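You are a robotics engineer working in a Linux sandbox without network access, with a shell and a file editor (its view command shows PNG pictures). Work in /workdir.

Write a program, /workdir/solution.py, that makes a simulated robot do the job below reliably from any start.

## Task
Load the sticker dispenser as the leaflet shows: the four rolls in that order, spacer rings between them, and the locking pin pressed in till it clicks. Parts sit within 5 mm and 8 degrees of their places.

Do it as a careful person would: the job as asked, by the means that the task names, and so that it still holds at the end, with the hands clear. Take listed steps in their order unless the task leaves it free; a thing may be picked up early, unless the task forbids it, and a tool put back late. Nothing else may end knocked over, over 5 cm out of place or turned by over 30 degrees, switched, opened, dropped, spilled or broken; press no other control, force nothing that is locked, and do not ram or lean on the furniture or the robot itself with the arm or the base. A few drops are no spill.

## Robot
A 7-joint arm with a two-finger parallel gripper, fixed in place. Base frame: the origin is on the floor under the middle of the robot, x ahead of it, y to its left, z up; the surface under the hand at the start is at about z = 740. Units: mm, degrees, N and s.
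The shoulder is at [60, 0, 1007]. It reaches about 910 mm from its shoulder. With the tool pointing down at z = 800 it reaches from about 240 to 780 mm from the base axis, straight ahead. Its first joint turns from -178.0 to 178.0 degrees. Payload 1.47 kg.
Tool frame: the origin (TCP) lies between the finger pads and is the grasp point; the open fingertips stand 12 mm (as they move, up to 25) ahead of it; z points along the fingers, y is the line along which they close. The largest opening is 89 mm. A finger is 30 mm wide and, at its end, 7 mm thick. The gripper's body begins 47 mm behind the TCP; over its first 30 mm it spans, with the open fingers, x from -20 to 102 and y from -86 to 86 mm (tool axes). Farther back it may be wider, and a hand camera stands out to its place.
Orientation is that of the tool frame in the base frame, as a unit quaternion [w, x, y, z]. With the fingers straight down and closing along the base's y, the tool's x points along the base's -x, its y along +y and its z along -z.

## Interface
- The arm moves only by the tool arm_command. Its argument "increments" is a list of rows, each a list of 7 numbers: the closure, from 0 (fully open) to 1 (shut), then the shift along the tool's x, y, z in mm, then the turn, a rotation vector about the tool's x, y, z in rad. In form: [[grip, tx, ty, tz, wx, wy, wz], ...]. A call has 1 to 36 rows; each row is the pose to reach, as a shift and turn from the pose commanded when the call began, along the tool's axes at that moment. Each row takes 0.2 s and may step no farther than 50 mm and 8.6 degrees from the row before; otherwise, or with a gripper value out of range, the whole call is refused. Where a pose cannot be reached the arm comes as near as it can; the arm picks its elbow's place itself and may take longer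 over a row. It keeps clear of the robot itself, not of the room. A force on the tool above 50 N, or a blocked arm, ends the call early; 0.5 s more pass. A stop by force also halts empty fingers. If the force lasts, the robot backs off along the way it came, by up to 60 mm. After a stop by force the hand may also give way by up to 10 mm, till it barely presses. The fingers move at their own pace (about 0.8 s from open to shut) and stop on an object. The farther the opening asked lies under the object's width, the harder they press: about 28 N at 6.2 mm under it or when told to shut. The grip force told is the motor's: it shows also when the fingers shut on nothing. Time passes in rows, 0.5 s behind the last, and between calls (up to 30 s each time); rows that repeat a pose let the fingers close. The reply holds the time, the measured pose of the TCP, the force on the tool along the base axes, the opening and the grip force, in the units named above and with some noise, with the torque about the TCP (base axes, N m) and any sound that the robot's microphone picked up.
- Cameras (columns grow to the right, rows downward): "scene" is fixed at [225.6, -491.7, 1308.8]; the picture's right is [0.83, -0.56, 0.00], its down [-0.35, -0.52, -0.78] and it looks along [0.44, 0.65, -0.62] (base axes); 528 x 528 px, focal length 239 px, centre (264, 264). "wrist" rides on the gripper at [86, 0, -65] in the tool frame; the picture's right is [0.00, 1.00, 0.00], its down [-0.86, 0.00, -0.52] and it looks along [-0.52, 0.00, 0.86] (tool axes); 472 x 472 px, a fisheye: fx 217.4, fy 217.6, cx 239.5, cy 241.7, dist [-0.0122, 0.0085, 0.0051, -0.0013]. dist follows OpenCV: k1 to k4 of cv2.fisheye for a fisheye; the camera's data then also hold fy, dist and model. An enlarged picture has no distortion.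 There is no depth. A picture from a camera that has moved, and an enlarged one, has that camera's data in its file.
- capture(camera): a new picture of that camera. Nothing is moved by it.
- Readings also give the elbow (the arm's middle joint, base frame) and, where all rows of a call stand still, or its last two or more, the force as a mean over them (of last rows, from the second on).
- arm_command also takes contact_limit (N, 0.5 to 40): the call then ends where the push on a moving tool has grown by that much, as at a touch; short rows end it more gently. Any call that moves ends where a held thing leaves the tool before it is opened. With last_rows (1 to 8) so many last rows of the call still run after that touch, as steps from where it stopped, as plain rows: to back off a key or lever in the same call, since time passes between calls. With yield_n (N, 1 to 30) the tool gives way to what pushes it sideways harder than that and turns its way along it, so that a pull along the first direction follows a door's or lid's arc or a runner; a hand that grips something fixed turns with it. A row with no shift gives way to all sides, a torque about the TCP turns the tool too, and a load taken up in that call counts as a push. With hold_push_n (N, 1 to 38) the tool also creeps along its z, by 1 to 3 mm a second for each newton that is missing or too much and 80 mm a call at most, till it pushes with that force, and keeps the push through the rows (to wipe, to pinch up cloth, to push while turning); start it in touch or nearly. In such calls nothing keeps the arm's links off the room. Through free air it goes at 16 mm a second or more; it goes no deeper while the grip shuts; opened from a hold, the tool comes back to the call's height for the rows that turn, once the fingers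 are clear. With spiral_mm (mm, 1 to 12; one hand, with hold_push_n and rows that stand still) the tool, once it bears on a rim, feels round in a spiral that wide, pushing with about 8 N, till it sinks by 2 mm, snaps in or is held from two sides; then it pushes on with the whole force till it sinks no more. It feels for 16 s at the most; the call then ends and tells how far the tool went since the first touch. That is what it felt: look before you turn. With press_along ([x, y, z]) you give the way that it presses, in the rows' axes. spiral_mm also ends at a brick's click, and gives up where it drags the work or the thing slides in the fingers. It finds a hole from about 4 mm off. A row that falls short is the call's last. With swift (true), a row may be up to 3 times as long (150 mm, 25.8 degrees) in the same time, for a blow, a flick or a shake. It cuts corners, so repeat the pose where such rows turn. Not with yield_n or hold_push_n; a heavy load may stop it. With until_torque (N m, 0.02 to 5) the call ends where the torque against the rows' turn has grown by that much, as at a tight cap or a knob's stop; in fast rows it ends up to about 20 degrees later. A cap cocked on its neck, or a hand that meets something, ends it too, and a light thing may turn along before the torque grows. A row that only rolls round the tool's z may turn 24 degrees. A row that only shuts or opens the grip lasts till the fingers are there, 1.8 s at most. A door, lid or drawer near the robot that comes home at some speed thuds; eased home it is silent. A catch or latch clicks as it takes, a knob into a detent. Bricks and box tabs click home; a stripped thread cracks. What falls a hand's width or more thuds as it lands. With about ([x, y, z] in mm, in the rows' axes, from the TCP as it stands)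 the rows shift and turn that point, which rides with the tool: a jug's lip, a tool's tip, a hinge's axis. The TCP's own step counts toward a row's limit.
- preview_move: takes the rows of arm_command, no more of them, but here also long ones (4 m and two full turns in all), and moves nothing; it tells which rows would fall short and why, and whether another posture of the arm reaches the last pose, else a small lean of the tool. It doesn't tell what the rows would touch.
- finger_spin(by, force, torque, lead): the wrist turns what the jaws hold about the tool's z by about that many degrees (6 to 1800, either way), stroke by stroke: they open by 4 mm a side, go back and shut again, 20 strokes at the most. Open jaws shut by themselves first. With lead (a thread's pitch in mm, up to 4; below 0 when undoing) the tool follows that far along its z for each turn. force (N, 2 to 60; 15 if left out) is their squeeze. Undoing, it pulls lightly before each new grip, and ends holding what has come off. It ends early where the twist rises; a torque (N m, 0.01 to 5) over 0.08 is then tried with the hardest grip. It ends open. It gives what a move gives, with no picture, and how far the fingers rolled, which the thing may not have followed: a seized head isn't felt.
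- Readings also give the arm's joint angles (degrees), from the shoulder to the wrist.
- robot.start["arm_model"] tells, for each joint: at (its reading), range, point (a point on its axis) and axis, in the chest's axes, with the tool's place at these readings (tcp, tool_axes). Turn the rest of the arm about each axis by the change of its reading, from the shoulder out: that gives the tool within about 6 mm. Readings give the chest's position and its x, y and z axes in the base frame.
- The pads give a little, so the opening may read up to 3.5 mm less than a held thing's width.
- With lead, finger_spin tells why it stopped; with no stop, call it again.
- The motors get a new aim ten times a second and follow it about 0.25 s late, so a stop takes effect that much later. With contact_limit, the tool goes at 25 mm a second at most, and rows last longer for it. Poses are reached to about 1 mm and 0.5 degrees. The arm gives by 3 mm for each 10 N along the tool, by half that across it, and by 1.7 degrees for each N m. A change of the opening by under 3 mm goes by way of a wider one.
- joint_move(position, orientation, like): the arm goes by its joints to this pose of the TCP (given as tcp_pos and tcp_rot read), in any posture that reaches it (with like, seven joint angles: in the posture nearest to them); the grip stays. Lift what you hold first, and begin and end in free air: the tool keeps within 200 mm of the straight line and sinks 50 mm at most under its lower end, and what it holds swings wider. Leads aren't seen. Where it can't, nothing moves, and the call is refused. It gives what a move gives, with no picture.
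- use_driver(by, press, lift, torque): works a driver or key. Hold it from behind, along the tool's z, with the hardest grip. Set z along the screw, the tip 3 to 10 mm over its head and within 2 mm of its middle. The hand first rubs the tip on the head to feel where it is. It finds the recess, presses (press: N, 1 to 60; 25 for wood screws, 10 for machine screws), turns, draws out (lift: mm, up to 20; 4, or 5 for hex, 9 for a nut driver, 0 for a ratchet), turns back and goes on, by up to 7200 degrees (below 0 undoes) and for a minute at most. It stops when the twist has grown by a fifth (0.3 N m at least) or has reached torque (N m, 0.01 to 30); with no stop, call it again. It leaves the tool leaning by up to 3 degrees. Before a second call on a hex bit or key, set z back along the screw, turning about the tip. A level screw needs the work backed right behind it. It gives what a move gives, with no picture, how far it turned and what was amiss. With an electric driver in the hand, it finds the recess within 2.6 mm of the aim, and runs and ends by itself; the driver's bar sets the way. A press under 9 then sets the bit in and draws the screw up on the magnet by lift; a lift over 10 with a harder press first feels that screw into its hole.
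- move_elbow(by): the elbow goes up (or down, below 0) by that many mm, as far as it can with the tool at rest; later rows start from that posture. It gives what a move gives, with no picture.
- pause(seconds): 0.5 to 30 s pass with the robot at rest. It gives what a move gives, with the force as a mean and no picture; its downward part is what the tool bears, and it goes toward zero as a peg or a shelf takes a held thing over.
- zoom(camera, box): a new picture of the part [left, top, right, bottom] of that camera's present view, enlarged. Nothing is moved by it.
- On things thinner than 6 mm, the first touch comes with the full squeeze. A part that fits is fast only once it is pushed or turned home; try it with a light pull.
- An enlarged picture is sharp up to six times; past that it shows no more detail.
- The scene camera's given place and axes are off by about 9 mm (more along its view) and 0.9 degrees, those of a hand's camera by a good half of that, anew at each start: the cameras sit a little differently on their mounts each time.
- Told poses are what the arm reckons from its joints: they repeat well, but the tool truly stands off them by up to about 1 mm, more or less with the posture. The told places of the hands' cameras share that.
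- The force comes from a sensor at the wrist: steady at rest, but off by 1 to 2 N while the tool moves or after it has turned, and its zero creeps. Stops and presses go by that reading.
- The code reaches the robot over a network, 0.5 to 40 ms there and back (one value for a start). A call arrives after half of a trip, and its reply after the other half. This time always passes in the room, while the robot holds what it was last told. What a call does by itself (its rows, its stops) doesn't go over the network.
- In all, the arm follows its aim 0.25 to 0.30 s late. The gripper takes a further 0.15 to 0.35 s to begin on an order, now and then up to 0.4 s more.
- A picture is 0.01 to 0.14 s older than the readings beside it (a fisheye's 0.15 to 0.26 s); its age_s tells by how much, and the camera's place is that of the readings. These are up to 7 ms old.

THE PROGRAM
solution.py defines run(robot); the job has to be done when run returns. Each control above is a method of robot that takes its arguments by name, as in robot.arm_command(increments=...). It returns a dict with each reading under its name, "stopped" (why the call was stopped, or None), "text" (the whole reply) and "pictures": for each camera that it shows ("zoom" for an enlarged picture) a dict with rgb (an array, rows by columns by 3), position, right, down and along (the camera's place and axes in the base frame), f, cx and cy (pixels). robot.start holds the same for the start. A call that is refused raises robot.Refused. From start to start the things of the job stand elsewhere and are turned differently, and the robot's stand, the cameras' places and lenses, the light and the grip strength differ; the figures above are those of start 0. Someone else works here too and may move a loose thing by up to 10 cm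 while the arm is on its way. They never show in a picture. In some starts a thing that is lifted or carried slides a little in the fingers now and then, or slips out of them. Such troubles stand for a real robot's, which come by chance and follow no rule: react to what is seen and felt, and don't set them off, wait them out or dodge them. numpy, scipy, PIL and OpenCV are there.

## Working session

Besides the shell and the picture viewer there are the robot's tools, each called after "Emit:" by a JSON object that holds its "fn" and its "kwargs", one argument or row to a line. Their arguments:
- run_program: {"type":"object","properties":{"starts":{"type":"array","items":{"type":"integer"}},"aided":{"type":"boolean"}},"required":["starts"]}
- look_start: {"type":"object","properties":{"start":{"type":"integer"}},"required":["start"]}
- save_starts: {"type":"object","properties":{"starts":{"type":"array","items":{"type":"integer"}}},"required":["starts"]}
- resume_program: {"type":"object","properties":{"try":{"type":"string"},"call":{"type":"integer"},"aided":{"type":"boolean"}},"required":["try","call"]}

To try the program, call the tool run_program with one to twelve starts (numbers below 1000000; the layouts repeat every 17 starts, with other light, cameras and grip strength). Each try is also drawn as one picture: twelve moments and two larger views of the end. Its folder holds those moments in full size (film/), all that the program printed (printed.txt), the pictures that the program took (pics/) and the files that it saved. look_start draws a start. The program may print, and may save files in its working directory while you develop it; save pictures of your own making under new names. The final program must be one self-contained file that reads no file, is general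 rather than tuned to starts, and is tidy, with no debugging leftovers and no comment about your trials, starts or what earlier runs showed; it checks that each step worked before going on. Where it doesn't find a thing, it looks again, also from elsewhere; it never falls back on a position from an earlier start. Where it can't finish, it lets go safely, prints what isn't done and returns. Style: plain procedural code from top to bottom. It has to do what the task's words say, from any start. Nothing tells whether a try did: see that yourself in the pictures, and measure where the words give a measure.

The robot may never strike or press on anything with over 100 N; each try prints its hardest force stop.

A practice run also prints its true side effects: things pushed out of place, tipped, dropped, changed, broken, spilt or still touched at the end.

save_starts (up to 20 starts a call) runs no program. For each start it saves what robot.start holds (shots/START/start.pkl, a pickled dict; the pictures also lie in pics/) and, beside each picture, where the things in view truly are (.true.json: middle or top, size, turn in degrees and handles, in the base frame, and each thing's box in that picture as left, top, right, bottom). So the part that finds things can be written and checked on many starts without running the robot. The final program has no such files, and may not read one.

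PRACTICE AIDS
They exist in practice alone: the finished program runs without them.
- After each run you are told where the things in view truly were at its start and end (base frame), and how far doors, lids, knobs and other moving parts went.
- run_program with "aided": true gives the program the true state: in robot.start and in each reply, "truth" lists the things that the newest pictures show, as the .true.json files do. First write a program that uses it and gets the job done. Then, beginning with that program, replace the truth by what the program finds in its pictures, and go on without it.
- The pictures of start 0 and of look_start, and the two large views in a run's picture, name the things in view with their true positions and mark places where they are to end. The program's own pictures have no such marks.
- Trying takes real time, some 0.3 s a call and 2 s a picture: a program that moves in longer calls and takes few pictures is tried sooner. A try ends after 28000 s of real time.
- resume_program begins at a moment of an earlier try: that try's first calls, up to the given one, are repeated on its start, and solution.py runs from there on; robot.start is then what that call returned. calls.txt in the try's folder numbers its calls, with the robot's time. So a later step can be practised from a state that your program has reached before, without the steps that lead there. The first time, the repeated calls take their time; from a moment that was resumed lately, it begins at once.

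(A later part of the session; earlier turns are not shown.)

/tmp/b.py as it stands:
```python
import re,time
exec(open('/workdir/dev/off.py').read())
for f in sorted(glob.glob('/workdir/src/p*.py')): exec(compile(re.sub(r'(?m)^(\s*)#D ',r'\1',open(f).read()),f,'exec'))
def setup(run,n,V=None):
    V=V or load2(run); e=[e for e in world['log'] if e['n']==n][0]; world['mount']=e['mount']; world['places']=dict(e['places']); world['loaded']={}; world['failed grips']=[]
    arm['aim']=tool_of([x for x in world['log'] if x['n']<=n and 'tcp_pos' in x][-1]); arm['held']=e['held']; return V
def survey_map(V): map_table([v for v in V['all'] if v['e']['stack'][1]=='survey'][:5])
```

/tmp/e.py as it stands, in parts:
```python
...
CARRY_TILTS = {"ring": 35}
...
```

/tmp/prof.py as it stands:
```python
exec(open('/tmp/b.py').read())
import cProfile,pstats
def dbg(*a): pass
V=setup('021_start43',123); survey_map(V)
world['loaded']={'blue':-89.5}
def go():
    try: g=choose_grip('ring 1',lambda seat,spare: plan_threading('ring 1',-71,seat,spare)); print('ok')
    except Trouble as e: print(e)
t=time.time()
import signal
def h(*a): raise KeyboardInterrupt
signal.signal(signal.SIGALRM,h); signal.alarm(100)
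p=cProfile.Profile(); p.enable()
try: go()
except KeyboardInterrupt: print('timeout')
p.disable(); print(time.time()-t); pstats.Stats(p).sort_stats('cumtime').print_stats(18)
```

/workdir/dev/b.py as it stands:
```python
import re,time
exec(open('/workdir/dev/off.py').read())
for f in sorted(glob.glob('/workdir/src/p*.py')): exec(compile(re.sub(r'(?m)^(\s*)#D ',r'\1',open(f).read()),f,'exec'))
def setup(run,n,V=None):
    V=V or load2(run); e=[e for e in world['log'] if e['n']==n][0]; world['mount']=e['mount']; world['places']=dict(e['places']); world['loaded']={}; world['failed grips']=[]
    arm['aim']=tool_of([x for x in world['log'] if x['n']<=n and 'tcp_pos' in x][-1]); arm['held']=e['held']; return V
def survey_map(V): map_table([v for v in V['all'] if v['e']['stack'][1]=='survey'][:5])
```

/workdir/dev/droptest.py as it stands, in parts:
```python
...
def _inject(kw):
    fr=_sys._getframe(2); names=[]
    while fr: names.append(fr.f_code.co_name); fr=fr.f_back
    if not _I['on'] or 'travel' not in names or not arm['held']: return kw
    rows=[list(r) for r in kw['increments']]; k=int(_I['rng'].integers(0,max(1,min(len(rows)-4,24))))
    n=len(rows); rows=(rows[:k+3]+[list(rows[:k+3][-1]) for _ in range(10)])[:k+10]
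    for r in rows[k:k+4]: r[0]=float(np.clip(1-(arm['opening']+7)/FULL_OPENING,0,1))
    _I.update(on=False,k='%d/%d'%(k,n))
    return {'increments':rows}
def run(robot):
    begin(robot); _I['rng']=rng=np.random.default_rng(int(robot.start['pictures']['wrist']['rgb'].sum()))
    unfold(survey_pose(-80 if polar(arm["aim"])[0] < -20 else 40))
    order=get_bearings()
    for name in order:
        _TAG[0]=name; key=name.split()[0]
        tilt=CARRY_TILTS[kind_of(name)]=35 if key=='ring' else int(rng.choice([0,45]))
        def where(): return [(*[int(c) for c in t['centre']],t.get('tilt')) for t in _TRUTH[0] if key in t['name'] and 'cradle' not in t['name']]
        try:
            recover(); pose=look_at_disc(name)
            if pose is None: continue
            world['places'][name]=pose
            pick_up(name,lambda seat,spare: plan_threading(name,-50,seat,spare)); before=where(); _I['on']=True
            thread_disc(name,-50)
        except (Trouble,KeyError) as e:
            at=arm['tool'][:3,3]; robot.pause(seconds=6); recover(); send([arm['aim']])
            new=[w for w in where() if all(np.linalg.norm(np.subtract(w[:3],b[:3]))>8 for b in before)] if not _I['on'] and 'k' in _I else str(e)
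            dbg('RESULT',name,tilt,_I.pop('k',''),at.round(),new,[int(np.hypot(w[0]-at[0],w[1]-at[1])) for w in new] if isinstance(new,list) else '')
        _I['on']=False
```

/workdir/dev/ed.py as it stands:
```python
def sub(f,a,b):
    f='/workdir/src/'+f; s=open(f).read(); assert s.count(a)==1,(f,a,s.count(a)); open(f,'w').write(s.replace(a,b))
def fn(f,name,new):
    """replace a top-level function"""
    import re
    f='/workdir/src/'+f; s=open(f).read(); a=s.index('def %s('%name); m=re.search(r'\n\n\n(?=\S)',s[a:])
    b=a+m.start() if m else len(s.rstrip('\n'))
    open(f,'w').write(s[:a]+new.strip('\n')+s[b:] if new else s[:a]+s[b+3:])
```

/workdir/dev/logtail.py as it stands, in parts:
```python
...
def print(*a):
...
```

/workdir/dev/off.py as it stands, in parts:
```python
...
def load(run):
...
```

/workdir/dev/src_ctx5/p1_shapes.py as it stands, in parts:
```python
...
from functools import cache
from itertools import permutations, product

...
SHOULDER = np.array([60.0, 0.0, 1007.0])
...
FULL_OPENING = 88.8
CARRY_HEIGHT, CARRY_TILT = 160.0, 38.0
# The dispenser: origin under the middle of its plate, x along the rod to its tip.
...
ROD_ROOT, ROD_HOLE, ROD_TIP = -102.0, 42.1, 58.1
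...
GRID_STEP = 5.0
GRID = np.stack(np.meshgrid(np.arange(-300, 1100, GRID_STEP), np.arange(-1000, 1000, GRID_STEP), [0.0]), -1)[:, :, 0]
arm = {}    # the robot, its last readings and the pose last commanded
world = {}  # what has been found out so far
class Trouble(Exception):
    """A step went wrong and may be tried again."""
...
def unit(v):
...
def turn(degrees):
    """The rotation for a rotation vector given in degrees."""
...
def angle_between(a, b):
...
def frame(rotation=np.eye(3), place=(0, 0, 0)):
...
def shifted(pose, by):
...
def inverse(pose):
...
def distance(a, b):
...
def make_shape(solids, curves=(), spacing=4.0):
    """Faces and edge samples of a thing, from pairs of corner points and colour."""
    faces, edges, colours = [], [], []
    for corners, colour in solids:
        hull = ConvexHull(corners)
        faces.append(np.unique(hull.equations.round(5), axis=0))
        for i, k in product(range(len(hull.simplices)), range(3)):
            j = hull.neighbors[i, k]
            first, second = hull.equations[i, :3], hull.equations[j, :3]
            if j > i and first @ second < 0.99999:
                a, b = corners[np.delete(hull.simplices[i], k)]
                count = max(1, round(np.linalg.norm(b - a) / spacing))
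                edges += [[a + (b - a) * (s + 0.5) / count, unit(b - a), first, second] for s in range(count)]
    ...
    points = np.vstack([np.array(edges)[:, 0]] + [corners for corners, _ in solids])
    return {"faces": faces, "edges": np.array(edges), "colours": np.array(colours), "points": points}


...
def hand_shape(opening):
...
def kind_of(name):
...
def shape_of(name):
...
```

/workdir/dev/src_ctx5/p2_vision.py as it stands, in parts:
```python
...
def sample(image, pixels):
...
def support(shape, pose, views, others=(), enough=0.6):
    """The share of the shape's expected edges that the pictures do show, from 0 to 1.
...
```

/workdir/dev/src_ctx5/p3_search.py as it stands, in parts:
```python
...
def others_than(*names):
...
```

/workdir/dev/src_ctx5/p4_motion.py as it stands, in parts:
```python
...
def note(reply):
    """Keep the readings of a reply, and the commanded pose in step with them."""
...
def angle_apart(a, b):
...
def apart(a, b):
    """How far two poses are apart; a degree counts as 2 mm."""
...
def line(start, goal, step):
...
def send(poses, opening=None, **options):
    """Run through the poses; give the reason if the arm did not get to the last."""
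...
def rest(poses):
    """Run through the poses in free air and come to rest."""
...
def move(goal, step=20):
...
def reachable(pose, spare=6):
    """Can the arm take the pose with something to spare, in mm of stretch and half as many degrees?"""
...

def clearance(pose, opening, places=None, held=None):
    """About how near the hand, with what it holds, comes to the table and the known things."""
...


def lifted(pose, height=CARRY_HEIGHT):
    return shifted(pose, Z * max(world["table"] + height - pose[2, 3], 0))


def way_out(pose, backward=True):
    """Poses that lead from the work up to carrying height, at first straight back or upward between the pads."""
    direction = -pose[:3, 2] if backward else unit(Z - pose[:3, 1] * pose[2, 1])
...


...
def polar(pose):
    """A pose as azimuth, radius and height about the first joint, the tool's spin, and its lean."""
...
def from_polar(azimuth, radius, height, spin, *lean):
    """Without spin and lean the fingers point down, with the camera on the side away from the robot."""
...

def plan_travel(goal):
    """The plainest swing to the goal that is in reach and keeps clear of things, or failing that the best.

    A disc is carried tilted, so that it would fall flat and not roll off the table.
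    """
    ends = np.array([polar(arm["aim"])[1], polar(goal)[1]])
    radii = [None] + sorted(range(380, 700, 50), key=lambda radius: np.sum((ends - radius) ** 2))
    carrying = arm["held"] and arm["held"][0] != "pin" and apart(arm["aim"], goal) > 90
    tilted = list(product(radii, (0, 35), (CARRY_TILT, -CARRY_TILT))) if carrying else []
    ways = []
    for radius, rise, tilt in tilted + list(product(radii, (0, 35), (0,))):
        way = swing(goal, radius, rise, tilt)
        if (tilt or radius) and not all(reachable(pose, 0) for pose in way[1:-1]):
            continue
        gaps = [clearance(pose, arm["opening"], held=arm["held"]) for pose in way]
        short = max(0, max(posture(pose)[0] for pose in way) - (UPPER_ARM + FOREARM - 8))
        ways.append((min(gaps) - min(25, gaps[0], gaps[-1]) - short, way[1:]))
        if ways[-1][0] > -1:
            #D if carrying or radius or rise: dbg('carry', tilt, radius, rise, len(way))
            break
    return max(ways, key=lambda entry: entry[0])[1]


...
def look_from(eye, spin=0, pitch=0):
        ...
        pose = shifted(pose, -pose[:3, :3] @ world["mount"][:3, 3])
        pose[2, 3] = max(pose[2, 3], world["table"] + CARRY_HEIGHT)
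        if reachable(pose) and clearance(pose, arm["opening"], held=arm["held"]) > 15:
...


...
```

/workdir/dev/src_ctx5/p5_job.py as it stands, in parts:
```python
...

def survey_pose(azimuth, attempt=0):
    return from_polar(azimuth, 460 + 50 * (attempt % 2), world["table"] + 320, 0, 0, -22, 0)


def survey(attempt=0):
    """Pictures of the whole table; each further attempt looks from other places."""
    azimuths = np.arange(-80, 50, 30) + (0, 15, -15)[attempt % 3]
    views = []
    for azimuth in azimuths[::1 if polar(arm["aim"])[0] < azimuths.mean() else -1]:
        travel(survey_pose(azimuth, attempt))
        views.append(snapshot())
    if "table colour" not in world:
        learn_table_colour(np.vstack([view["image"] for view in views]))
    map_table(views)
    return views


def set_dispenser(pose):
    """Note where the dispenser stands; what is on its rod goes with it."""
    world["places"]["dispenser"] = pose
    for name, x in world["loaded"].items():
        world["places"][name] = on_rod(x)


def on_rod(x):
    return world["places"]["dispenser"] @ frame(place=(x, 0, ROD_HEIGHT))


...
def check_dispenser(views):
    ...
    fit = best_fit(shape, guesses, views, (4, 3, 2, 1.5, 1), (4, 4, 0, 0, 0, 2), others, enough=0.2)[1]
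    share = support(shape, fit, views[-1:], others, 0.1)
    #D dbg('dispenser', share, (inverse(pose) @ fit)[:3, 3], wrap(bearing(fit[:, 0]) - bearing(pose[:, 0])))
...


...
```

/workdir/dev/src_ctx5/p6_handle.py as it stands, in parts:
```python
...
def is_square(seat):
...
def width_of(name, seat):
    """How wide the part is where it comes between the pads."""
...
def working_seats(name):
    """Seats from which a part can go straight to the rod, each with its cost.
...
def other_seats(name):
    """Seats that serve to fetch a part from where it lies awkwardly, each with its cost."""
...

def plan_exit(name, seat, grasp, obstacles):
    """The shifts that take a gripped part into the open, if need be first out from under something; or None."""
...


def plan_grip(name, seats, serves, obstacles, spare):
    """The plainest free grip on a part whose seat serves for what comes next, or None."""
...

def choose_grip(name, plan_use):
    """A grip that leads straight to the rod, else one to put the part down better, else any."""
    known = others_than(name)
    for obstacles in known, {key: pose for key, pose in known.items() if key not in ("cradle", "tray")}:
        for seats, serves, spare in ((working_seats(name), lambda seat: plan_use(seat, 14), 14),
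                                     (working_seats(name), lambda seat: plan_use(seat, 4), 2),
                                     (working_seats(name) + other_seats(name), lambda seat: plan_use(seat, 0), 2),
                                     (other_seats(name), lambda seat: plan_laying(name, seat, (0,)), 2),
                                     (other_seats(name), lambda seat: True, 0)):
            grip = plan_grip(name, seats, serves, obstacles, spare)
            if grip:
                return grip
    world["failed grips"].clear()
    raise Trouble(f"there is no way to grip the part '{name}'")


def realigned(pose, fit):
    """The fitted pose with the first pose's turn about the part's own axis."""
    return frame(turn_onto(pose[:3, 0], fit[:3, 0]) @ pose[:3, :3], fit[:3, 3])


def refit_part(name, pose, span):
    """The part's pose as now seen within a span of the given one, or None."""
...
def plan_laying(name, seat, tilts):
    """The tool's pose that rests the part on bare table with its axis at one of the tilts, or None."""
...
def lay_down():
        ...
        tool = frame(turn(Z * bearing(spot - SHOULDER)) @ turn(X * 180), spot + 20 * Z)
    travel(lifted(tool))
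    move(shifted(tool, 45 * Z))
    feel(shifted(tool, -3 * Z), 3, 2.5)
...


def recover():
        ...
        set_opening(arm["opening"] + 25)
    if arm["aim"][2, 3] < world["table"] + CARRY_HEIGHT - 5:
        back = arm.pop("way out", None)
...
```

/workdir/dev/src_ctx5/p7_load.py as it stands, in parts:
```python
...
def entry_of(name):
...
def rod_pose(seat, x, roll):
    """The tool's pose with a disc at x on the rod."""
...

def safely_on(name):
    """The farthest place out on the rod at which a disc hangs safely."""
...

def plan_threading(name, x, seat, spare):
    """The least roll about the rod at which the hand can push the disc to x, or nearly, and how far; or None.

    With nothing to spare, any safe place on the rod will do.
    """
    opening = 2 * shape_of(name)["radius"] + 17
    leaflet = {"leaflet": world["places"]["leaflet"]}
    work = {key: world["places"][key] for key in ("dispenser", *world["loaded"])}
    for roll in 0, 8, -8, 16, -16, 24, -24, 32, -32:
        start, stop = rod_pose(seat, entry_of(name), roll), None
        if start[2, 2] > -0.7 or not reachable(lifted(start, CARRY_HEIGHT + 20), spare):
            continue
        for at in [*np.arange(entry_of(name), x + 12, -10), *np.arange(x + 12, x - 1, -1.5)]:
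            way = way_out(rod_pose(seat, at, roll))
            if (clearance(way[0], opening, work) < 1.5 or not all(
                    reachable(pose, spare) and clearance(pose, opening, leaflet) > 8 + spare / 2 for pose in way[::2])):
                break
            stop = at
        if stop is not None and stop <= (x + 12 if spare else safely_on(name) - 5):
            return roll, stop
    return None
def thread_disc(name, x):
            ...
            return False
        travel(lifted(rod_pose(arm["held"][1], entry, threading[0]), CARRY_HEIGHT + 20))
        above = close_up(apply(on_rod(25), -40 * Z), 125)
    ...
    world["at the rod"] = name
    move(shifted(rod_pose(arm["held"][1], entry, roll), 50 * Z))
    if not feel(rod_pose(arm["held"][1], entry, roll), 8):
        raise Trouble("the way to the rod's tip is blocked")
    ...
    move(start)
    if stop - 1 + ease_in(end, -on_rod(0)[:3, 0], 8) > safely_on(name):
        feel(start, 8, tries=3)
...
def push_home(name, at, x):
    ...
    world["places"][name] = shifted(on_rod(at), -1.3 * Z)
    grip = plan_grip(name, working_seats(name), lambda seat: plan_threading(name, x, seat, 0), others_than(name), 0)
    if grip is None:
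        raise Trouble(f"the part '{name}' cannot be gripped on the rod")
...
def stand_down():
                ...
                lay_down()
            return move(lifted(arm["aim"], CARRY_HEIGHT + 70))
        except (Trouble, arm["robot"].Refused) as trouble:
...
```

```bash
cd /workdir; cat dev/drops.py; python3 dev/drops.py 015 018 2>&1 | cut -c1-170 | head -90
```

```text
exec(open('/tmp/b.py').read())
R=[]
for run in sorted(sum((glob.glob('/workdir/runs/%s*'%r) for r in sys.argv[1:]),[])):
    D=pickle.load(open(run+'/log2.pkl','rb')); L=[e for e in D['log'] if 'tcp_pos' in e]
    for i,e in enumerate(L):
        if e['held'] and e['held'][0]!='pin' and e['grip_width']<5 and 'travel' in e['stack'][:4]:
            rows=np.array(e['kw']['increments']); start=tool_of(L[i-1]); ks=np.flatnonzero(rows[:,0]<1)
            real=not len(ks); m=re.search(r'row (\d+)',e['stopped'] or '')
            k=min(len(rows)-1,max(0,int(m[1])-6 if m else 0) if real else ks[0])
            P=[start@frame(Rotation.from_rotvec(r[4:]).as_matrix(),r[1:4])@e['held'][1] for r in rows]; p=P[k]; v=distance(p,P[max(k-1,0)])*5
            tilt=abs(np.degrees(np.arcsin(p[2,0]))); key=e['held'][0].split()[0]
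            def where(x): return [(*t['centre'],t.get('tilt')) for t in x.get('truth') or [] if key in t['name'] and 'cradle' not in t['name']]
            before=where(L[i-1]); new=[]
            for x in L[i+1:i+9]:
                n=[w for w in where(x) if all(np.linalg.norm(np.subtract(w[:3],b[:3]))>8 for b in before) and not (key=='ring' and w[2] in(777,814))]
                new=n or new
            new.sort(key=lambda w:np.hypot(w[0]-p[0,3],w[1]-p[1,3]))
            under=[]
            for nm,q in e['places'].items():
                if nm in('cradle','tray','leaflet'): continue
                loc=apply(inverse(q),p[:3,3])
                if nm=='dispenser' and (abs(loc[:2])<PLATE[:2]+20).all(): under.append('disp')
                elif nm!='dispenser' and np.hypot(*(q-p)[:2,3])<75 and q[2,3]<790: under.append('part')
            w=new[0] if new else None
            R.append(('ring' if key=='ring' else 'roll',round(tilt),run[-11:].replace('_start','/'),'real' if real else '',int(p[2,3]-740),int(v),set(under) or '',int(np.hypot(w[0]-p[0,3],w[1]-p[1,3])) if w else '?',w and w[3]))
for r in sorted(R,key=lambda r:r[:2]): print(*r)
ring 0 018/59  176 145 {'disp'} 265 90
ring 0 018/59 real 163 142  97 0
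ring 0 018/61  170 71  50 180
ring 0 018/61  172 65  21 180
ring 1 018/58  166 145  8 90
roll 0 018/57  175 76 {'disp'} 48 90
roll 0 018/58  173 69  200 180
roll 0 018/61  167 51 {'part'} 77 90
roll 0 018/61 real 176 28 {'disp'} 16 90
roll 1 015/56 real 154 144  ? None
roll 1 018/61  162 41 {'part'} 477 0
roll 1 018/61 real 166 132  56 90
```

```bash
cd /workdir; python3 dev/drops.py 016 017 019 020 021 2>&1 | cut -c1-170 | head -120; grep -h "slipped" runs/01[3-9]*/mylog.txt | wc -l; for r in runs/01[345679]*; do grep -B2 "slipped" $r/mylog.txt | grep -i "left the tool\|w 0\.\|w [0-4]\.[0-9] " | sed "s#^#$(basename $r) #" | cut -c1-210; done | head -40
```

```text
ring 0 019/43 real 160 29  566 180
ring 0 020/43  162 39  48 0
ring 2 020/37  161 139  118 180
ring 2 020/65  170 149  47 0
ring 4 020/65  176 149 {'disp'} 132 90
ring 6 020/61  107 0 {'part'} 106 180
ring 6 020/61  107 0  103 180
ring 7 019/46 real 167 118  63 167
ring 13 020/64  121 72 {'part'} ? None
ring 14 020/43  133 105 {'part'} 2755 0
ring 14 020/57  180 6 {'disp'} 20 90
ring 14 020/65  175 6 {'disp'} 728 90
ring 15 021/59  176 6 {'disp'} 6 110
ring 20 020/59  128 60 {'part'} 36 180
ring 21 020/37  180 109 {'disp'} 92 0
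ring 21 020/37  162 118 {'part'} 2817 90
ring 21 020/59  128 60 {'part'} 38 159
ring 22 021/59  148 95  2101 180
ring 22 021/67  136 73 {'part'} 270 0
ring 28 020/66  175 6 {'disp'} 15 180
ring 34 020/64  171 149  134 0
ring 35 020/43  228 42  114 180
ring 35 020/57  174 145 {'disp'} 109 180
ring 35 020/57  179 143 {'disp'} 122 0
ring 35 020/59  161 145  199 0
ring 35 020/61  166 70  150 180
ring 35 020/64  177 149  133 18
ring 35 020/66  159 145  191 0
ring 35 020/66  171 148 {'disp'} 62 161
ring 38 021/43  166 15 {'disp'} 68 0
ring 38 021/43  156 30  72 163
ring 38 021/61  175 65  143 180
ring 38 021/61  183 75 {'disp'} 141 18
ring 38 021/65  171 63 {'disp'} 84 90
ring 38 021/66  166 142  124 0
ring 38 021/66  166 146  114 180
ring 38 021/66  164 143  110 0
ring 75 021/59  99 65 {'disp'} 98 0
roll 0 016/44 real 176 20 {'disp'} 4 90
roll 0 020/37  166 33  101 99
roll 0 020/43  172 143 {'disp'} 49 90
roll 0 020/59  157 146 {'part'} 144 0
roll 0 020/59  163 149  170 90
roll 0 020/61  164 44 {'part'} 358 90
roll 0 020/61  165 55 {'part'} 108 180
roll 0 020/64  169 98 {'part'} 53 180
roll 0 020/64  168 56  28 130
roll 0 021/43  174 23 {'disp'} 63 15
roll 0 021/65 real 172 28 {'disp'} 21 180
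roll 1 017/43 real 172 147 {'disp'} 44 90
roll 1 020/43  135 116  990 90
roll 1 020/57  159 63  67 0
roll 1 020/61  162 32  55 161
roll 1 020/66  161 144 {'part'} 217 0
roll 1 020/66  161 99  112 148
roll 1 020/66  158 117  2 90
roll 2 020/37  111 0 {'part'} 8 90
roll 2 020/64  135 115  1 90
roll 3 020/65  175 91 {'disp'} 54 90
roll 4 020/43  159 140  21 90
roll 5 017/43 real 264 144  17 90
roll 5 020/37  106 0  0 90
roll 6 020/65  161 42  541 90
roll 7 020/65  166 35  10 90
roll 8 021/43  184 82 {'disp'} 30 90
roll 8 021/59  169 6 {'disp'} 312 180
roll 9 021/43  101 0  73 19
roll 15 021/65  168 116 {'disp'} 300 90
roll 18 020/65  162 103  57 0
roll 19 021/65  114 117  1375 90
roll 20 020/59  169 5 {'disp'} 20 90
roll 23 021/61 real 179 3 {'disp'} 60 16
roll 25 021/67 real 164 7  1007 90
roll 27 020/57  180 8 {'disp'} 62 17
roll 27 020/64  166 126 {'part'} 75 169
roll 28 020/59  151 148  14 170
roll 32 021/65  163 25  35 180
roll 36 021/61  158 17  20 170
roll 38 021/61  169 56 {'part'} 316 90
roll 38 021/61  160 37 {'part'} 63 90
roll 38 021/66  172 131 {'disp'} 35 180
roll 38 021/67  172 54 {'disp'} 125 180
roll 38 021/67  169 101  32 0
roll 38 021/67  176 69 {'disp'} 33 24
roll 39 020/66  144 56  38 180
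roll 39 021/59  151 64 {'part'} 823 90
roll 39 021/59  150 63 {'part'} 27 180
roll 39 021/61  165 44 {'part'} 136 180
roll 39 021/67  162 80 {'part'} 428 90
roll 40 021/65  171 69  40 180
roll 41 021/59 real 170 67 {'disp'} 852 90
roll 45 020/37  205 28  24 180
roll 45 020/57  215 79  32 0
roll 45 020/57  209 87  43 41
roll 46 020/61  205 51  50 0
39
019_start43 [134] arm_command rest<travel<thread_disc<load_disc 36 [615.2, -343.4, 904.9] F [0.2, 0.0, 0.1] w 0.00 J [-37, 40, 8, 70, -5, 70, -18] thud stopped in row 9: the held thing left the tool; the comman
019_start46 [136] arm_command rest<travel<thread_disc<load_disc 14 [677.8, -341.9, 916.8] F [-2.0, -0.1, -1.8] w 0.00 J [-24, 50, -2, 54, -11, 72, 5] thud stopped in row 11: the held thing left the tool; the co
019_start46 [187] arm_command <genexpr><feel<<genexpr><pick_up 11 [318.6, -429.4, 819.9] F [-0.1, 0.2, -0.4] w 0.00 J [-9, 22, -35, 132, -77, 40, 140]  stopped in row 11: the held thing left the tool; the comma
```

```bash
cd /workdir; cat > /tmp/j3.py <<'E'
import pickle,glob,sys,numpy as np
for run in sorted(sum((glob.glob('/workdir/runs/%s*'%r) for r in sys.argv[1:]),[])):
    D=pickle.load(open(run+'/log2.pkl','rb')); L=[e for e in D['log'] if 'tcp_pos' in e]
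    J=np.array([e['joint angles'] for e in L]); P=np.array([e['tcp_pos'] for e in L]); az=np.degrees(np.arctan2(P[:,1],P[:,0]-60))
    print(run[-12:],len(L),'J3max',abs(J[:,2]).max().round(),'n>30',(abs(J[:,2])>30).sum(),'n>60',(abs(J[:,2])>60).sum(),'J1-az',abs(J[:,0]-az).max().round(),'elbow',sum(e['call']=='move_elbow' for e in L),'short',sum('short' in str(e['stopped']) for e in L), 'minelbow z',min(e['elbow'][2] for e in L))
E
python3 /tmp/j3.py 016 017 018 019 021; grep -n "move_elbow" -B1 runs/018_start5*/mylog.txt | cut -c1-200 | head -20
```

```text
/016_start44 288 J3max 38.0 n>30 25 n>60 0 J1-az 39.0 elbow 14 short 0 minelbow z 1102.9
/016_start47 288 J3max 46.0 n>30 34 n>60 0 J1-az 50.0 elbow 25 short 0 minelbow z 1099.9
/017_start43 240 J3max 36.0 n>30 12 n>60 0 J1-az 42.0 elbow 9 short 0 minelbow z 1138.9
/017_start45 199 J3max 48.0 n>30 17 n>60 0 J1-az 44.0 elbow 8 short 0 minelbow z 1073.0
/017_start46 170 J3max 41.0 n>30 3 n>60 0 J1-az 41.0 elbow 3 short 0 minelbow z 1115.0
/017_start48 302 J3max 48.0 n>30 17 n>60 0 J1-az 43.0 elbow 13 short 0 minelbow z 1067.9
/017_start49 192 J3max 45.0 n>30 14 n>60 0 J1-az 41.0 elbow 5 short 0 minelbow z 1133.1
/017_start52 199 J3max 60.0 n>30 22 n>60 0 J1-az 42.0 elbow 15 short 0 minelbow z 1179.0
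/018_start57 362 J3max 38.0 n>30 18 n>60 0 J1-az 44.0 elbow 17 short 0 minelbow z 1116.0
/018_start58 405 J3max 43.0 n>30 30 n>60 0 J1-az 51.0 elbow 17 short 0 minelbow z 1093.1
/018_start59 242 J3max 61.0 n>30 17 n>60 1 J1-az 55.0 elbow 15 short 0 minelbow z 1092.2
/018_start61 591 J3max 49.0 n>30 86 n>60 0 J1-az 58.0 elbow 61 short 0 minelbow z 1097.0
/019_start42 216 J3max 35.0 n>30 4 n>60 0 J1-az 40.0 elbow 4 short 0 minelbow z 1109.1
/019_start43 219 J3max 54.0 n>30 45 n>60 0 J1-az 60.0 elbow 29 short 0 minelbow z 1074.9
/019_start46 277 J3max 54.0 n>30 21 n>60 0 J1-az 69.0 elbow 8 short 0 minelbow z 1085.8
/019_start48 205 J3max 51.0 n>30 14 n>60 0 J1-az 44.0 elbow 7 short 0 minelbow z 1099.2
/019_start56 197 J3max 36.0 n>30 7 n>60 0 J1-az 39.0 elbow 7 short 0 minelbow z 1114.0
/019_start61 212 J3max 51.0 n>30 18 n>60 0 J1-az 43.0 elbow 9 short 0 minelbow z 1121.0
/019_start62 214 J3max 48.0 n>30 31 n>60 0 J1-az 43.0 elbow 8 short 0 minelbow z 1121.9
/019_start63 213 J3max 48.0 n>30 6 n>60 0 J1-az 40.0 elbow 6 short 0 minelbow z 1110.2
/021_start43 632 J3max 64.0 n>30 100 n>60 2 J1-az 60.0 elbow 59 short 0 minelbow z 1079.2
/021_start59 578 J3max 84.0 n>30 102 n>60 1 J1-az 73.0 elbow 54 short 0 minelbow z 1036.8
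/021_start61 1549 J3max 159.0 n>30 237 n>60 50 J1-az 156.0 elbow 99 short 0 minelbow z 1079.1
/021_start65 499 J3max 175.0 n>30 297 n>60 258 J1-az 187.0 elbow 93 short 0 minelbow z 1069.9
/021_start66 509 J3max 169.0 n>30 153 n>60 97 J1-az 171.0 elbow 51 short 0 minelbow z 1073.7
/021_start67 861 J3max 170.0 n>30 214 n>60 31 J1-az 168.0 elbow 130 short 0 minelbow z 1076.8
runs/018_start57/mylog.txt-8-[8] arm_command rest<travel<survey<get_bearings 11 [355.3, -352.1, 1060.3] F [0.2, -0.1, -0.7] w 88.80 J [-10, -25, -34, 129, -21, 52, 16]  
runs/018_start57/mylog.txt:9:[9] move_elbow survey<get_bearings 0 [354.9, -352.1, 1061.2] F [0.3, -0.3, -0.7] w 88.80 J [-22, -22, -24, 129, -14, 50, 10]  
--
runs/018_start57/mylog.txt-11-[11] arm_command rest<travel<survey<get_bearings 11 [139.4, -452.8, 1060.5] F [0.0, -0.4, -1.1] w 88.80 J [-39, -25, -35, 129, -21, 52, 15]  
runs/018_start57/mylog.txt:12:[12] move_elbow survey<get_bearings 0 [139.4, -452.7, 1060.2] F [0.2, -0.6, -0.8] w 88.80 J [-53, -22, -24, 129, -13, 50, 10]  
--
runs/018_start57/mylog.txt-40-[29] arm_command rest<travel<look_from<look_at_disc 19 [401.1, -514.6, 919.5] F [0.0, -0.2, -0.4] w 88.80 J [-31, 36, -35, 81, 21, 70, 50]  
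runs/018_start57/mylog.txt:41:[30] move_elbow look_from<look_at_disc<find_disc<load_disc 0 [401.2, -514.4, 919.8] F [0.5, -0.3, -0.4] w 88.80 J [-38, 34, -25, 82, 15, 68, 53]  
--
runs/018_start57/mylog.txt-128-[85] arm_command rest<travel<look_from<view_rod 25 [622.0, -218.3, 916.4] F [-0.7, 0.4, 0.7] w 69.90 J [2, 31, -30, 87, 17, 66, 117]  
runs/018_start57/mylog.txt:129:[86] move_elbow look_from<view_rod<<genexpr><<genexpr> 0 [621.9, -218.3, 915.9] F [-0.6, 0.7, 0.7] w 69.90 J [-8, 29, -17, 87, 9, 65, 121]  
--
runs/018_start57/mylog.txt-189-[125] arm_command rest<travel<survey<find_disc 11 [512.5, 79.9, 1060.8] F [-0.1, -0.4, -0.1] w 67.60 J [-28, -24, 33, 129, 19, 52, -14]  
runs/018_start57/mylog.txt:190:[126] move_elbow survey<find_disc<load_disc 0 [513.3, 80.4, 1060.1] F [-0.4, -0.3, 0.0] w 67.60 J [-16, -22, 23, 129, 12, 50, -9]  
--
runs/018_start57/mylog.txt-192-[128] arm_command rest<travel<survey<find_disc 11 [412.1, 295.5, 1060.4] F [0.0, -0.1, 0.0] w 67.60 J [2, -25, 33, 129, 19, 51, -14]  
runs/018_start57/mylog.txt:193:[129] move_elbow survey<find_disc<load_disc 0 [412.2, 295.5, 1060.2] F [0.0, -0.5, 0.5] w 67.60 J [14, -22, 23, 129, 12, 50, -9]  
--
runs/018_start57/mylog.txt-243-[159] arm_command rest<travel<look_from<view_rod 25 [613.8, -224.6, 915.6] F [-0.2, 0.1, 0.2] w 73.60 J [5, 31, -35, 89, 19, 66, 115]  
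runs/018_start57/mylog.txt:244:[160] move_elbow look_from<view_rod<<genexpr><<genexpr> 0 [614.0, -224.5, 915.4] F [-0.2, 0.5, 0.1] w 73.60 J [-1, 29, -26, 89, 14, 65, 118]  
```

```bash
cd /workdir; cat > /tmp/e1.py <<'E'
exec(open('/workdir/dev/ed.py').read())
sub('p1_shapes.py','CARRY_HEIGHT, CARRY_TILT = 160.0, 38.0','TRAVEL_HEIGHT, CARRY_HEIGHT = 160.0, 120.0  # of the TCP over the table; the lower one with a disc')
sub('p1_shapes.py','''    return {"faces": faces, "edges": np.array(edges), "colours": np.array(colours), "points": points}''',
'''    bounds = np.array([[corners.min(0), corners.max(0)] for corners, _ in solids])
    return {"faces": faces, "bounds": bounds, "edges": np.array(edges), "colours": np.array(colours), "points": points}''')
fn('p1_shapes.py','gap','''
def gap(shape, pose, other, other_pose, least=30.0):
    """About how far two things are apart, if that is under the least gap so far; below 0 they overlap."""
    relative = inverse(other_pose) @ pose
    for mover, at, thing in (shape, relative, other), (other, inverse(relative), shape):
        points, (lows, highs) = at[:3, :3] @ mover["points"].T + at[:3, 3:], thing["bounds"].transpose(1, 0, 2)
        for k in np.flatnonzero(np.maximum(lows - points.max(1), points.min(1) - highs).max(1) < least):
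            outside, planes = np.maximum(lows[k, :, None] - points, points - highs[k, :, None]).max(0), thing["faces"][k]
            heights = (planes[:, :3] @ points[:, outside < least] + planes[:, 3:]).max(0)
            least = np.maximum(heights, outside[outside < least]).min(initial=least)
    return least
''')
fn('p4_motion.py','clearance','''
def room_for(shape, pose, places):
    """About how near a shape comes to the table and to the things at these places, up to 30 mm."""
    least = min(30.0, (shape["points"] @ pose[2, :3]).min() + pose[2, 3] - world["table"])
    for name, place in places.items():
        if distance(pose, place) < shape["size"] + shape_of(name)["size"]:
            least = gap(shape, pose, shape_of(name), place, least)
    return least


def clearance(pose, opening, places=None, held=None):
    """The room for the hand, with what it holds."""
    movers = [(hand_shape(round(opening)), pose)] + ([(shape_of(held[0]), pose @ held[1])] if held else [])
    return min(room_for(shape, at, world["places"] if places is None else places) for shape, at in movers)
''')
sub('p1_shapes.py','''    return {"faces": faces, "bounds": bounds, "edges": np.array(edges), "colours": np.array(colours), "points": points}''',
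'''    return {"faces": faces, "edges": np.array(edges), "colours": np.array(colours), "points": points,
            "bounds": bounds, "size": np.linalg.norm(points, axis=1).max() + 15}''')
sub('p1_shapes.py','def gap(shape, pose, other, other_pose, least=30.0):','def gap(shape, pose, other, other_pose, least):')
sub('p4_motion.py','def lifted(pose, height=CARRY_HEIGHT):','def lifted(pose, height=TRAVEL_HEIGHT):')
sub('p4_motion.py','up to carrying height, at first','up to travelling height, at first')
fn('p4_motion.py','swing','''
def swing(goal, radius, height):
    """Poses that lead up to a height and round to the goal; if a radius is given, at that radius."""
    up, over = lifted(arm["aim"], height), lifted(goal, height)
    first, last = polar(up), polar(over)
    first[1], last[1] = radius or first[1], radius or last[1]
    dense = [from_polar(*(first + (last - first) * s)) for s in np.linspace(0, 1, 120)]
    way = line(arm["aim"], up, 30)
    for pose, following in zip(dense, dense[1:] + [over]):
        if distance(way[-1], following) > 30 or angle_apart(way[-1], following) > 8:
            way += line(way[-1], pose, 30)
    return way + line(way[-1], over, 30) + (line(over, goal, 30) if distance(over, goal) > 0 else [])


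def clutter_under(way):
    """How many of the poses lie over something other than bare table, on which a falling disc would bounce."""
    cells = (np.array([pose[:2, 3] for pose in way]) - GRID[0, 0, :2]) / GRID_STEP
    return np.clip(1.5 - sample(world["room"], cells) / 40, 0, 1).sum()
''')
fn('p4_motion.py','plan_travel','''
def plan_travel(goal):
    """The plainest swing to the goal that is in reach and keeps clear of things, or failing that the best.

    A disc is carried low and over bare table, as far as that can be done.
    """
    carrying = arm["held"] and arm["held"][0] != "pin"
    ends, ways = np.array([polar(arm["aim"])[1], polar(goal)[1]]), []
    radii = [None] + sorted(range(380, 740, 35), key=lambda radius: np.sum((ends - radius) ** 2))
    for height in (CARRY_HEIGHT,) * bool(carrying) + (TRAVEL_HEIGHT, TRAVEL_HEIGHT + 35):
        swings = (swing(goal, radius, height) for radius in radii)
        for way in sorted(swings, key=lambda way: clutter_under(way) + 0.3 * len(way)) if carrying else swings:
            gaps = [clearance(pose, arm["opening"], held=arm["held"]) for pose in [arm["aim"]] + way]
            beyond = sum(not reachable(pose, 0) for pose in way[:-1]) * reachable(arm["aim"], 0)
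            ways.append((min(gaps) - min(20, gaps[0], gaps[-1]) - 3 * beyond, way))
            if ways[-1][0] > -1:
                #D if carrying or len(ways) > 1: dbg('carry', height, len(ways), len(way), carrying and float(clutter_under(way)))
                return way
    #D dbg('NO GOOD WAY', float(max(entry[0] for entry in ways)))
    return max(ways, key=lambda entry: entry[0])[1]
''')
fn('p4_motion.py','travel','''
def survey_pose(azimuth, attempt=0):
    return from_polar(azimuth, 460 + 50 * (attempt % 2), world["table"] + 320, 0, 0, -22, 0)


def unfold(pose):
    """Go to a pose by the joints, so that the elbow is up and the wrist untwisted."""
    x, y, z, w = Rotation.from_matrix(pose[:3, :3]).as_quat().tolist()
    try:
        note(arm["robot"].joint_move(position=pose[:3, 3].tolist(), orientation=[w, x, y, z],
                                     like=[float(polar(pose)[0]), -15, 0, 110, 0, 45, 0]))
    except arm["robot"].Refused:
        return
    arm["aim"] = pose if apart(pose, arm["tool"]) < 2 else arm["tool"]


def travel(goal):
    """Swing to the goal, and keep the elbow up; if it has gone far round, unfold the arm first, high over the table."""
    if abs(arm["joints"][2]) > 75:
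        high = survey_pose(polar(arm["aim"])[0])
        send(plan_travel(high))
        if arm["tool"][2, 3] > high[2, 3] - 40:
            unfold(high)
    rest(plan_travel(goal))
    if abs(arm["joints"][2]) > 30:
        note(arm["robot"].move_elbow(by=200))
''')
fn('p5_job.py','unfold','')
fn('p5_job.py','survey_pose','')
sub('p4_motion.py','max(pose[2, 3], world["table"] + CARRY_HEIGHT)','max(pose[2, 3], world["table"] + TRAVEL_HEIGHT)')
sub('p5_job.py','share = support(shape, fit, views[-1:], others, 0.1)','share = support(shape, fit, views[-1:], others, 0.02)')

fn('p6_handle.py','plan_exit','''
def poses_along(start, shifts):
    way = [shifted(start, shift) for shift in shifts + [shifts[-1] + 60 * Z]]
    return (pose for a, b in zip([start] + way, way) for pose in line(a, b, 10))


def plan_exits(name, obstacles):
    """The ways, as shifts, that take a part into the open: straight up, or else first out from under something."""
    shape, pose = shape_of(name), world["places"][name]
    least = min(1, room_for(shape, pose, obstacles)) - 0.7

    def is_free(shifts):
        return all(room_for(shape, at, obstacles) > least for at in poses_along(pose, shifts))

    if is_free([55 * Z]):
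        return [[55 * Z]]
    exits = []
    for rise, direction in product((30, 3), map(heading, range(0, 360, 30))):
        detours = ([rise * Z, rise * Z + length * direction, 55 * Z + length * direction] for length in (20, 45, 75, 110))
        exits += islice(filter(is_free, detours), 1)
    return sorted(exits, key=lambda shifts: np.linalg.norm(shifts[-1]) - 2 * shifts[0][2])


def plan_approach(grasp, openings, obstacles, spare):
    """The first opening at which the hand can come to a grasp, and whether it comes along its fingers; or None."""
    for opening, backward in product(openings, (True, False)):
        if all(clearance(at, opening, obstacles) > least and reachable(at, spare)
               for at, least in zip(way_out(grasp, backward), (1.2, 1.5, 3, 6, 10))):
            return {"opening": opening, "backward": backward}
    return None
''')
sub('p1_shapes.py','import permutations, product','import islice, permutations, product')
fn('p6_handle.py','plan_grip','''
def plan_grip(name, seats, serves, obstacles, exits, spare):
    """The plainest free grip on a part whose seat serves for what comes next, or None; best with play round the fingers."""
    shape, pose = shape_of(name), world["places"][name]
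    ends = [pose] + ([pose @ frame(turn(Z * 180))] if kind_of(name) == "ring" else [])
    rolled = [end @ frame(turn(X * roll)) for end in ends for roll in range(0, 360, 6)]
    outward, choices, served, tight = unit((pose[:3, 3] - SHOULDER) * [1, 1, 0]), [], {}, None
    for (k, (cost, seat)), part in product(enumerate(seats), rolled):
        grasp = part @ inverse(seat)
        lean, skew = np.degrees([np.arccos(np.clip(-grasp[2, 2], -1, 1)), abs(grasp[2, 1])])
        if lean < 62 and skew < 20:
            choices.append((cost + lean / 2 + skew - grasp[:3, 0] @ outward, k, part, grasp))
    standing = name != "pin" and abs(pose[2, 0]) < 0.2
    floor = pose[2, 3] - shape["radius"] + 6.2 if standing else world["table"] + 1.2
    widths = [width_of(name, seat) for _, seat in seats]
    for _, k, part, grasp in sorted(choices, key=lambda choice: choice[0]):
        seat, width = seats[k][1], widths[k]
        if (served.get(k) is False or (hand_shape(round(width))["points"] @ grasp[2, :3]).min() + grasp[2, 3] < floor
                or any(apart(grasp, failed) < 20 for failed in world["failed grips"])
                or clearance(grasp, width, obstacles) < 1.2):
            continue
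        approach = plan_approach(grasp, (width + 17,) if tight else (width + 17, width + 7), obstacles, spare)
        if approach and k not in served:
            served[k] = serves(seat) is not None
        for shifts in exits if approach and served[k] else ():
            if not shifts or all(clearance(at, width, obstacles) > 0.5 and reachable(at, 0) for at in poses_along(grasp, shifts)):
                #D dbg('grip', name, k, seat[:3, 0], seat[:3, 3], width, approach, spare, float(angle_between(grasp[:3, 2], -Z)), shifts[-1:])
                tight = approach | {"part": part, "seat": seat, "exit": shifts}
                if approach["opening"] > width + 10:
                    return tight
                break
    return tight
''')
fn('p6_handle.py','choose_grip','''
def choose_grip(name, plan_use):
    """A grip that leads straight to the rod, else one to put the part down better, else any."""
    known = others_than(name)
    for obstacles in known, {key: pose for key, pose in known.items() if key not in ("cradle", "tray")}:
        exits = plan_exits(name, obstacles)
        if not exits:
            continue

        def best(seats, serves, spare):
            return plan_grip(name, seats, serves, obstacles, exits, spare)

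        grip = (best(working_seats(name), lambda seat: plan_use(seat, 14), 14)
                or best(working_seats(name), lambda seat: plan_use(seat, 3), 2))
        if grip:
            return grip
        grip = best(other_seats(name), lambda seat: True, 0)
        if grip:
            return best(other_seats(name), lambda seat: plan_laying(name, seat, (0,)), 2) or grip
    world["failed grips"].clear()
    raise Trouble(f"there is no way to grip the part '{name}'")
''')
sub('p6_handle.py','    travel(lifted(tool))\n','    travel(lifted(tool, CARRY_HEIGHT))\n')
sub('p6_handle.py','if arm["aim"][2, 3] < world["table"] + CARRY_HEIGHT - 5:','if arm["aim"][2, 3] < world["table"] + TRAVEL_HEIGHT - 5:')
sub('p7_load.py','lifted(arm["aim"], CARRY_HEIGHT + 70)','lifted(arm["aim"], TRAVEL_HEIGHT + 70)')
fn('p7_load.py','safely_on','')
fn('p7_load.py','plan_threading','''
def plan_threading(name, x, seat, spare):
    """The least roll about the rod at which the hand can push the disc to x, or nearly, and how far; or None."""
    opening = 2 * shape_of(name)["radius"] + 17
    leaflet = {"leaflet": world["places"]["leaflet"]}
    work = {key: world["places"][key] for key in ("dispenser", *world["loaded"])}
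    for roll in (0, 8, -8, 16, -16, 24, -24, 32, -32) if is_square(seat) else ():
        start, stop = rod_pose(seat, entry_of(name), roll), None
        if start[2, 2] > -0.7 or not reachable(shifted(start, 50 * Z), spare):
            continue
        for at in [*np.arange(entry_of(name), x + 12, -10), *np.arange(x + 12, x - 1, -1.5)]:
            way = way_out(rod_pose(seat, at, roll))
            if (clearance(way[0], opening, work) < 1.5 or not all(
                    reachable(pose, spare) and clearance(pose, opening, leaflet) > 8 + spare / 2 for pose in way[::2])):
                break
            stop = at
        if stop is not None and stop <= x + 12:
            return roll, stop
    return None
''')
sub('p7_load.py','travel(lifted(rod_pose(arm["held"][1], entry, threading[0]), CARRY_HEIGHT + 20))','travel(shifted(rod_pose(arm["held"][1], entry, threading[0]), 52 * Z))')
sub('p7_load.py','''    move(shifted(rod_pose(arm["held"][1], entry, roll), 50 * Z))
''','''    move(shifted(rod_pose(arm["held"][1], entry, roll), 45 * Z))
''')
sub('p7_load.py','> safely_on(name):','> ROD_TIP - shape_of(name)["half"] - 7:')
sub('p7_load.py','others_than(name), 0)\n    if grip is None:','others_than(name), [[]], 0)\n    if grip is None:')
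E
python3 /tmp/e1.py; dev/build.sh log; python3 /tmp/prof.py | cut -c1-150 | head -24
```

```text
1761 solution.py
there is no way to grip the part 'ring 1'
6.468698024749756
         7221942 function calls (7214074 primitive calls) in 6.469 seconds

   Ordered by: cumulative time
   List reduced from 156 to 18 due to restriction <18>

   ncalls  tottime  percall  cumtime  percall filename:lineno(function)
        1    0.000    0.000    6.469    6.469 /tmp/prof.py:6(go)
        1    0.000    0.000    6.469    6.469 /workdir/src/p6_handle.py:114(choose_grip)
        6    0.001    0.000    6.080    1.013 /workdir/src/p6_handle.py:122(best)
        6    0.327    0.055    6.078    1.013 /workdir/src/p6_handle.py:81(plan_grip)
     8960    0.097    0.000    5.428    0.001 /workdir/src/p4_motion.py:97(room_for)
     7868    0.006    0.000    5.174    0.001 /workdir/src/p4_motion.py:106(clearance)
16831/8963    0.006    0.000    5.161    0.001 {built-in method builtins.min}
    15736    0.003    0.000    5.157    0.000 /workdir/src/p4_motion.py:109(<genexpr>)
    66037    2.785    0.000    4.903    0.000 /workdir/src/p1_shapes.py:222(gap)
   201194    0.386    0.000    0.841    0.000 /workdir/src/p1_shapes.py:103(inverse)
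   762972    0.841    0.000    0.841    0.000 {method 'reduce' of 'numpy.ufunc' objects}
   487950    0.137    0.000    0.780    0.000 {method 'max' of 'numpy.ndarray' objects}
   205060    0.173    0.000    0.464    0.000 /workdir/src/p1_shapes.py:84(frame)
   267531    0.079    0.000    0.395    0.000 {method 'min' of 'numpy.ndarray' objects}
        2    0.000    0.000    0.375    0.188 /workdir/src/p6_handle.py:55(plan_exits)
```

```bash
cd /workdir; cat > /tmp/e2.py <<'E'
exec(open('/workdir/dev/ed.py').read())
sub('p4_motion.py',' for pose in way[:-1]) * reachable(arm["aim"], 0)',' for pose in way[:-1])')
s=open('/workdir/dev/droptest.py').read()
s=s.replace("        tilt=CARRY_TILTS[kind_of(name)]=35 if key=='ring' else int(rng.choice([0,45]))\n","        tilt=0\n").replace("min(len(rows)-4,24)","min(len(rows)-2,26)")
open('/workdir/dev/droptest.py','w').write(s)
E
python3 /tmp/e2.py; dev/build.sh log dev/droptest.py
```

```text
1793 solution.py
```

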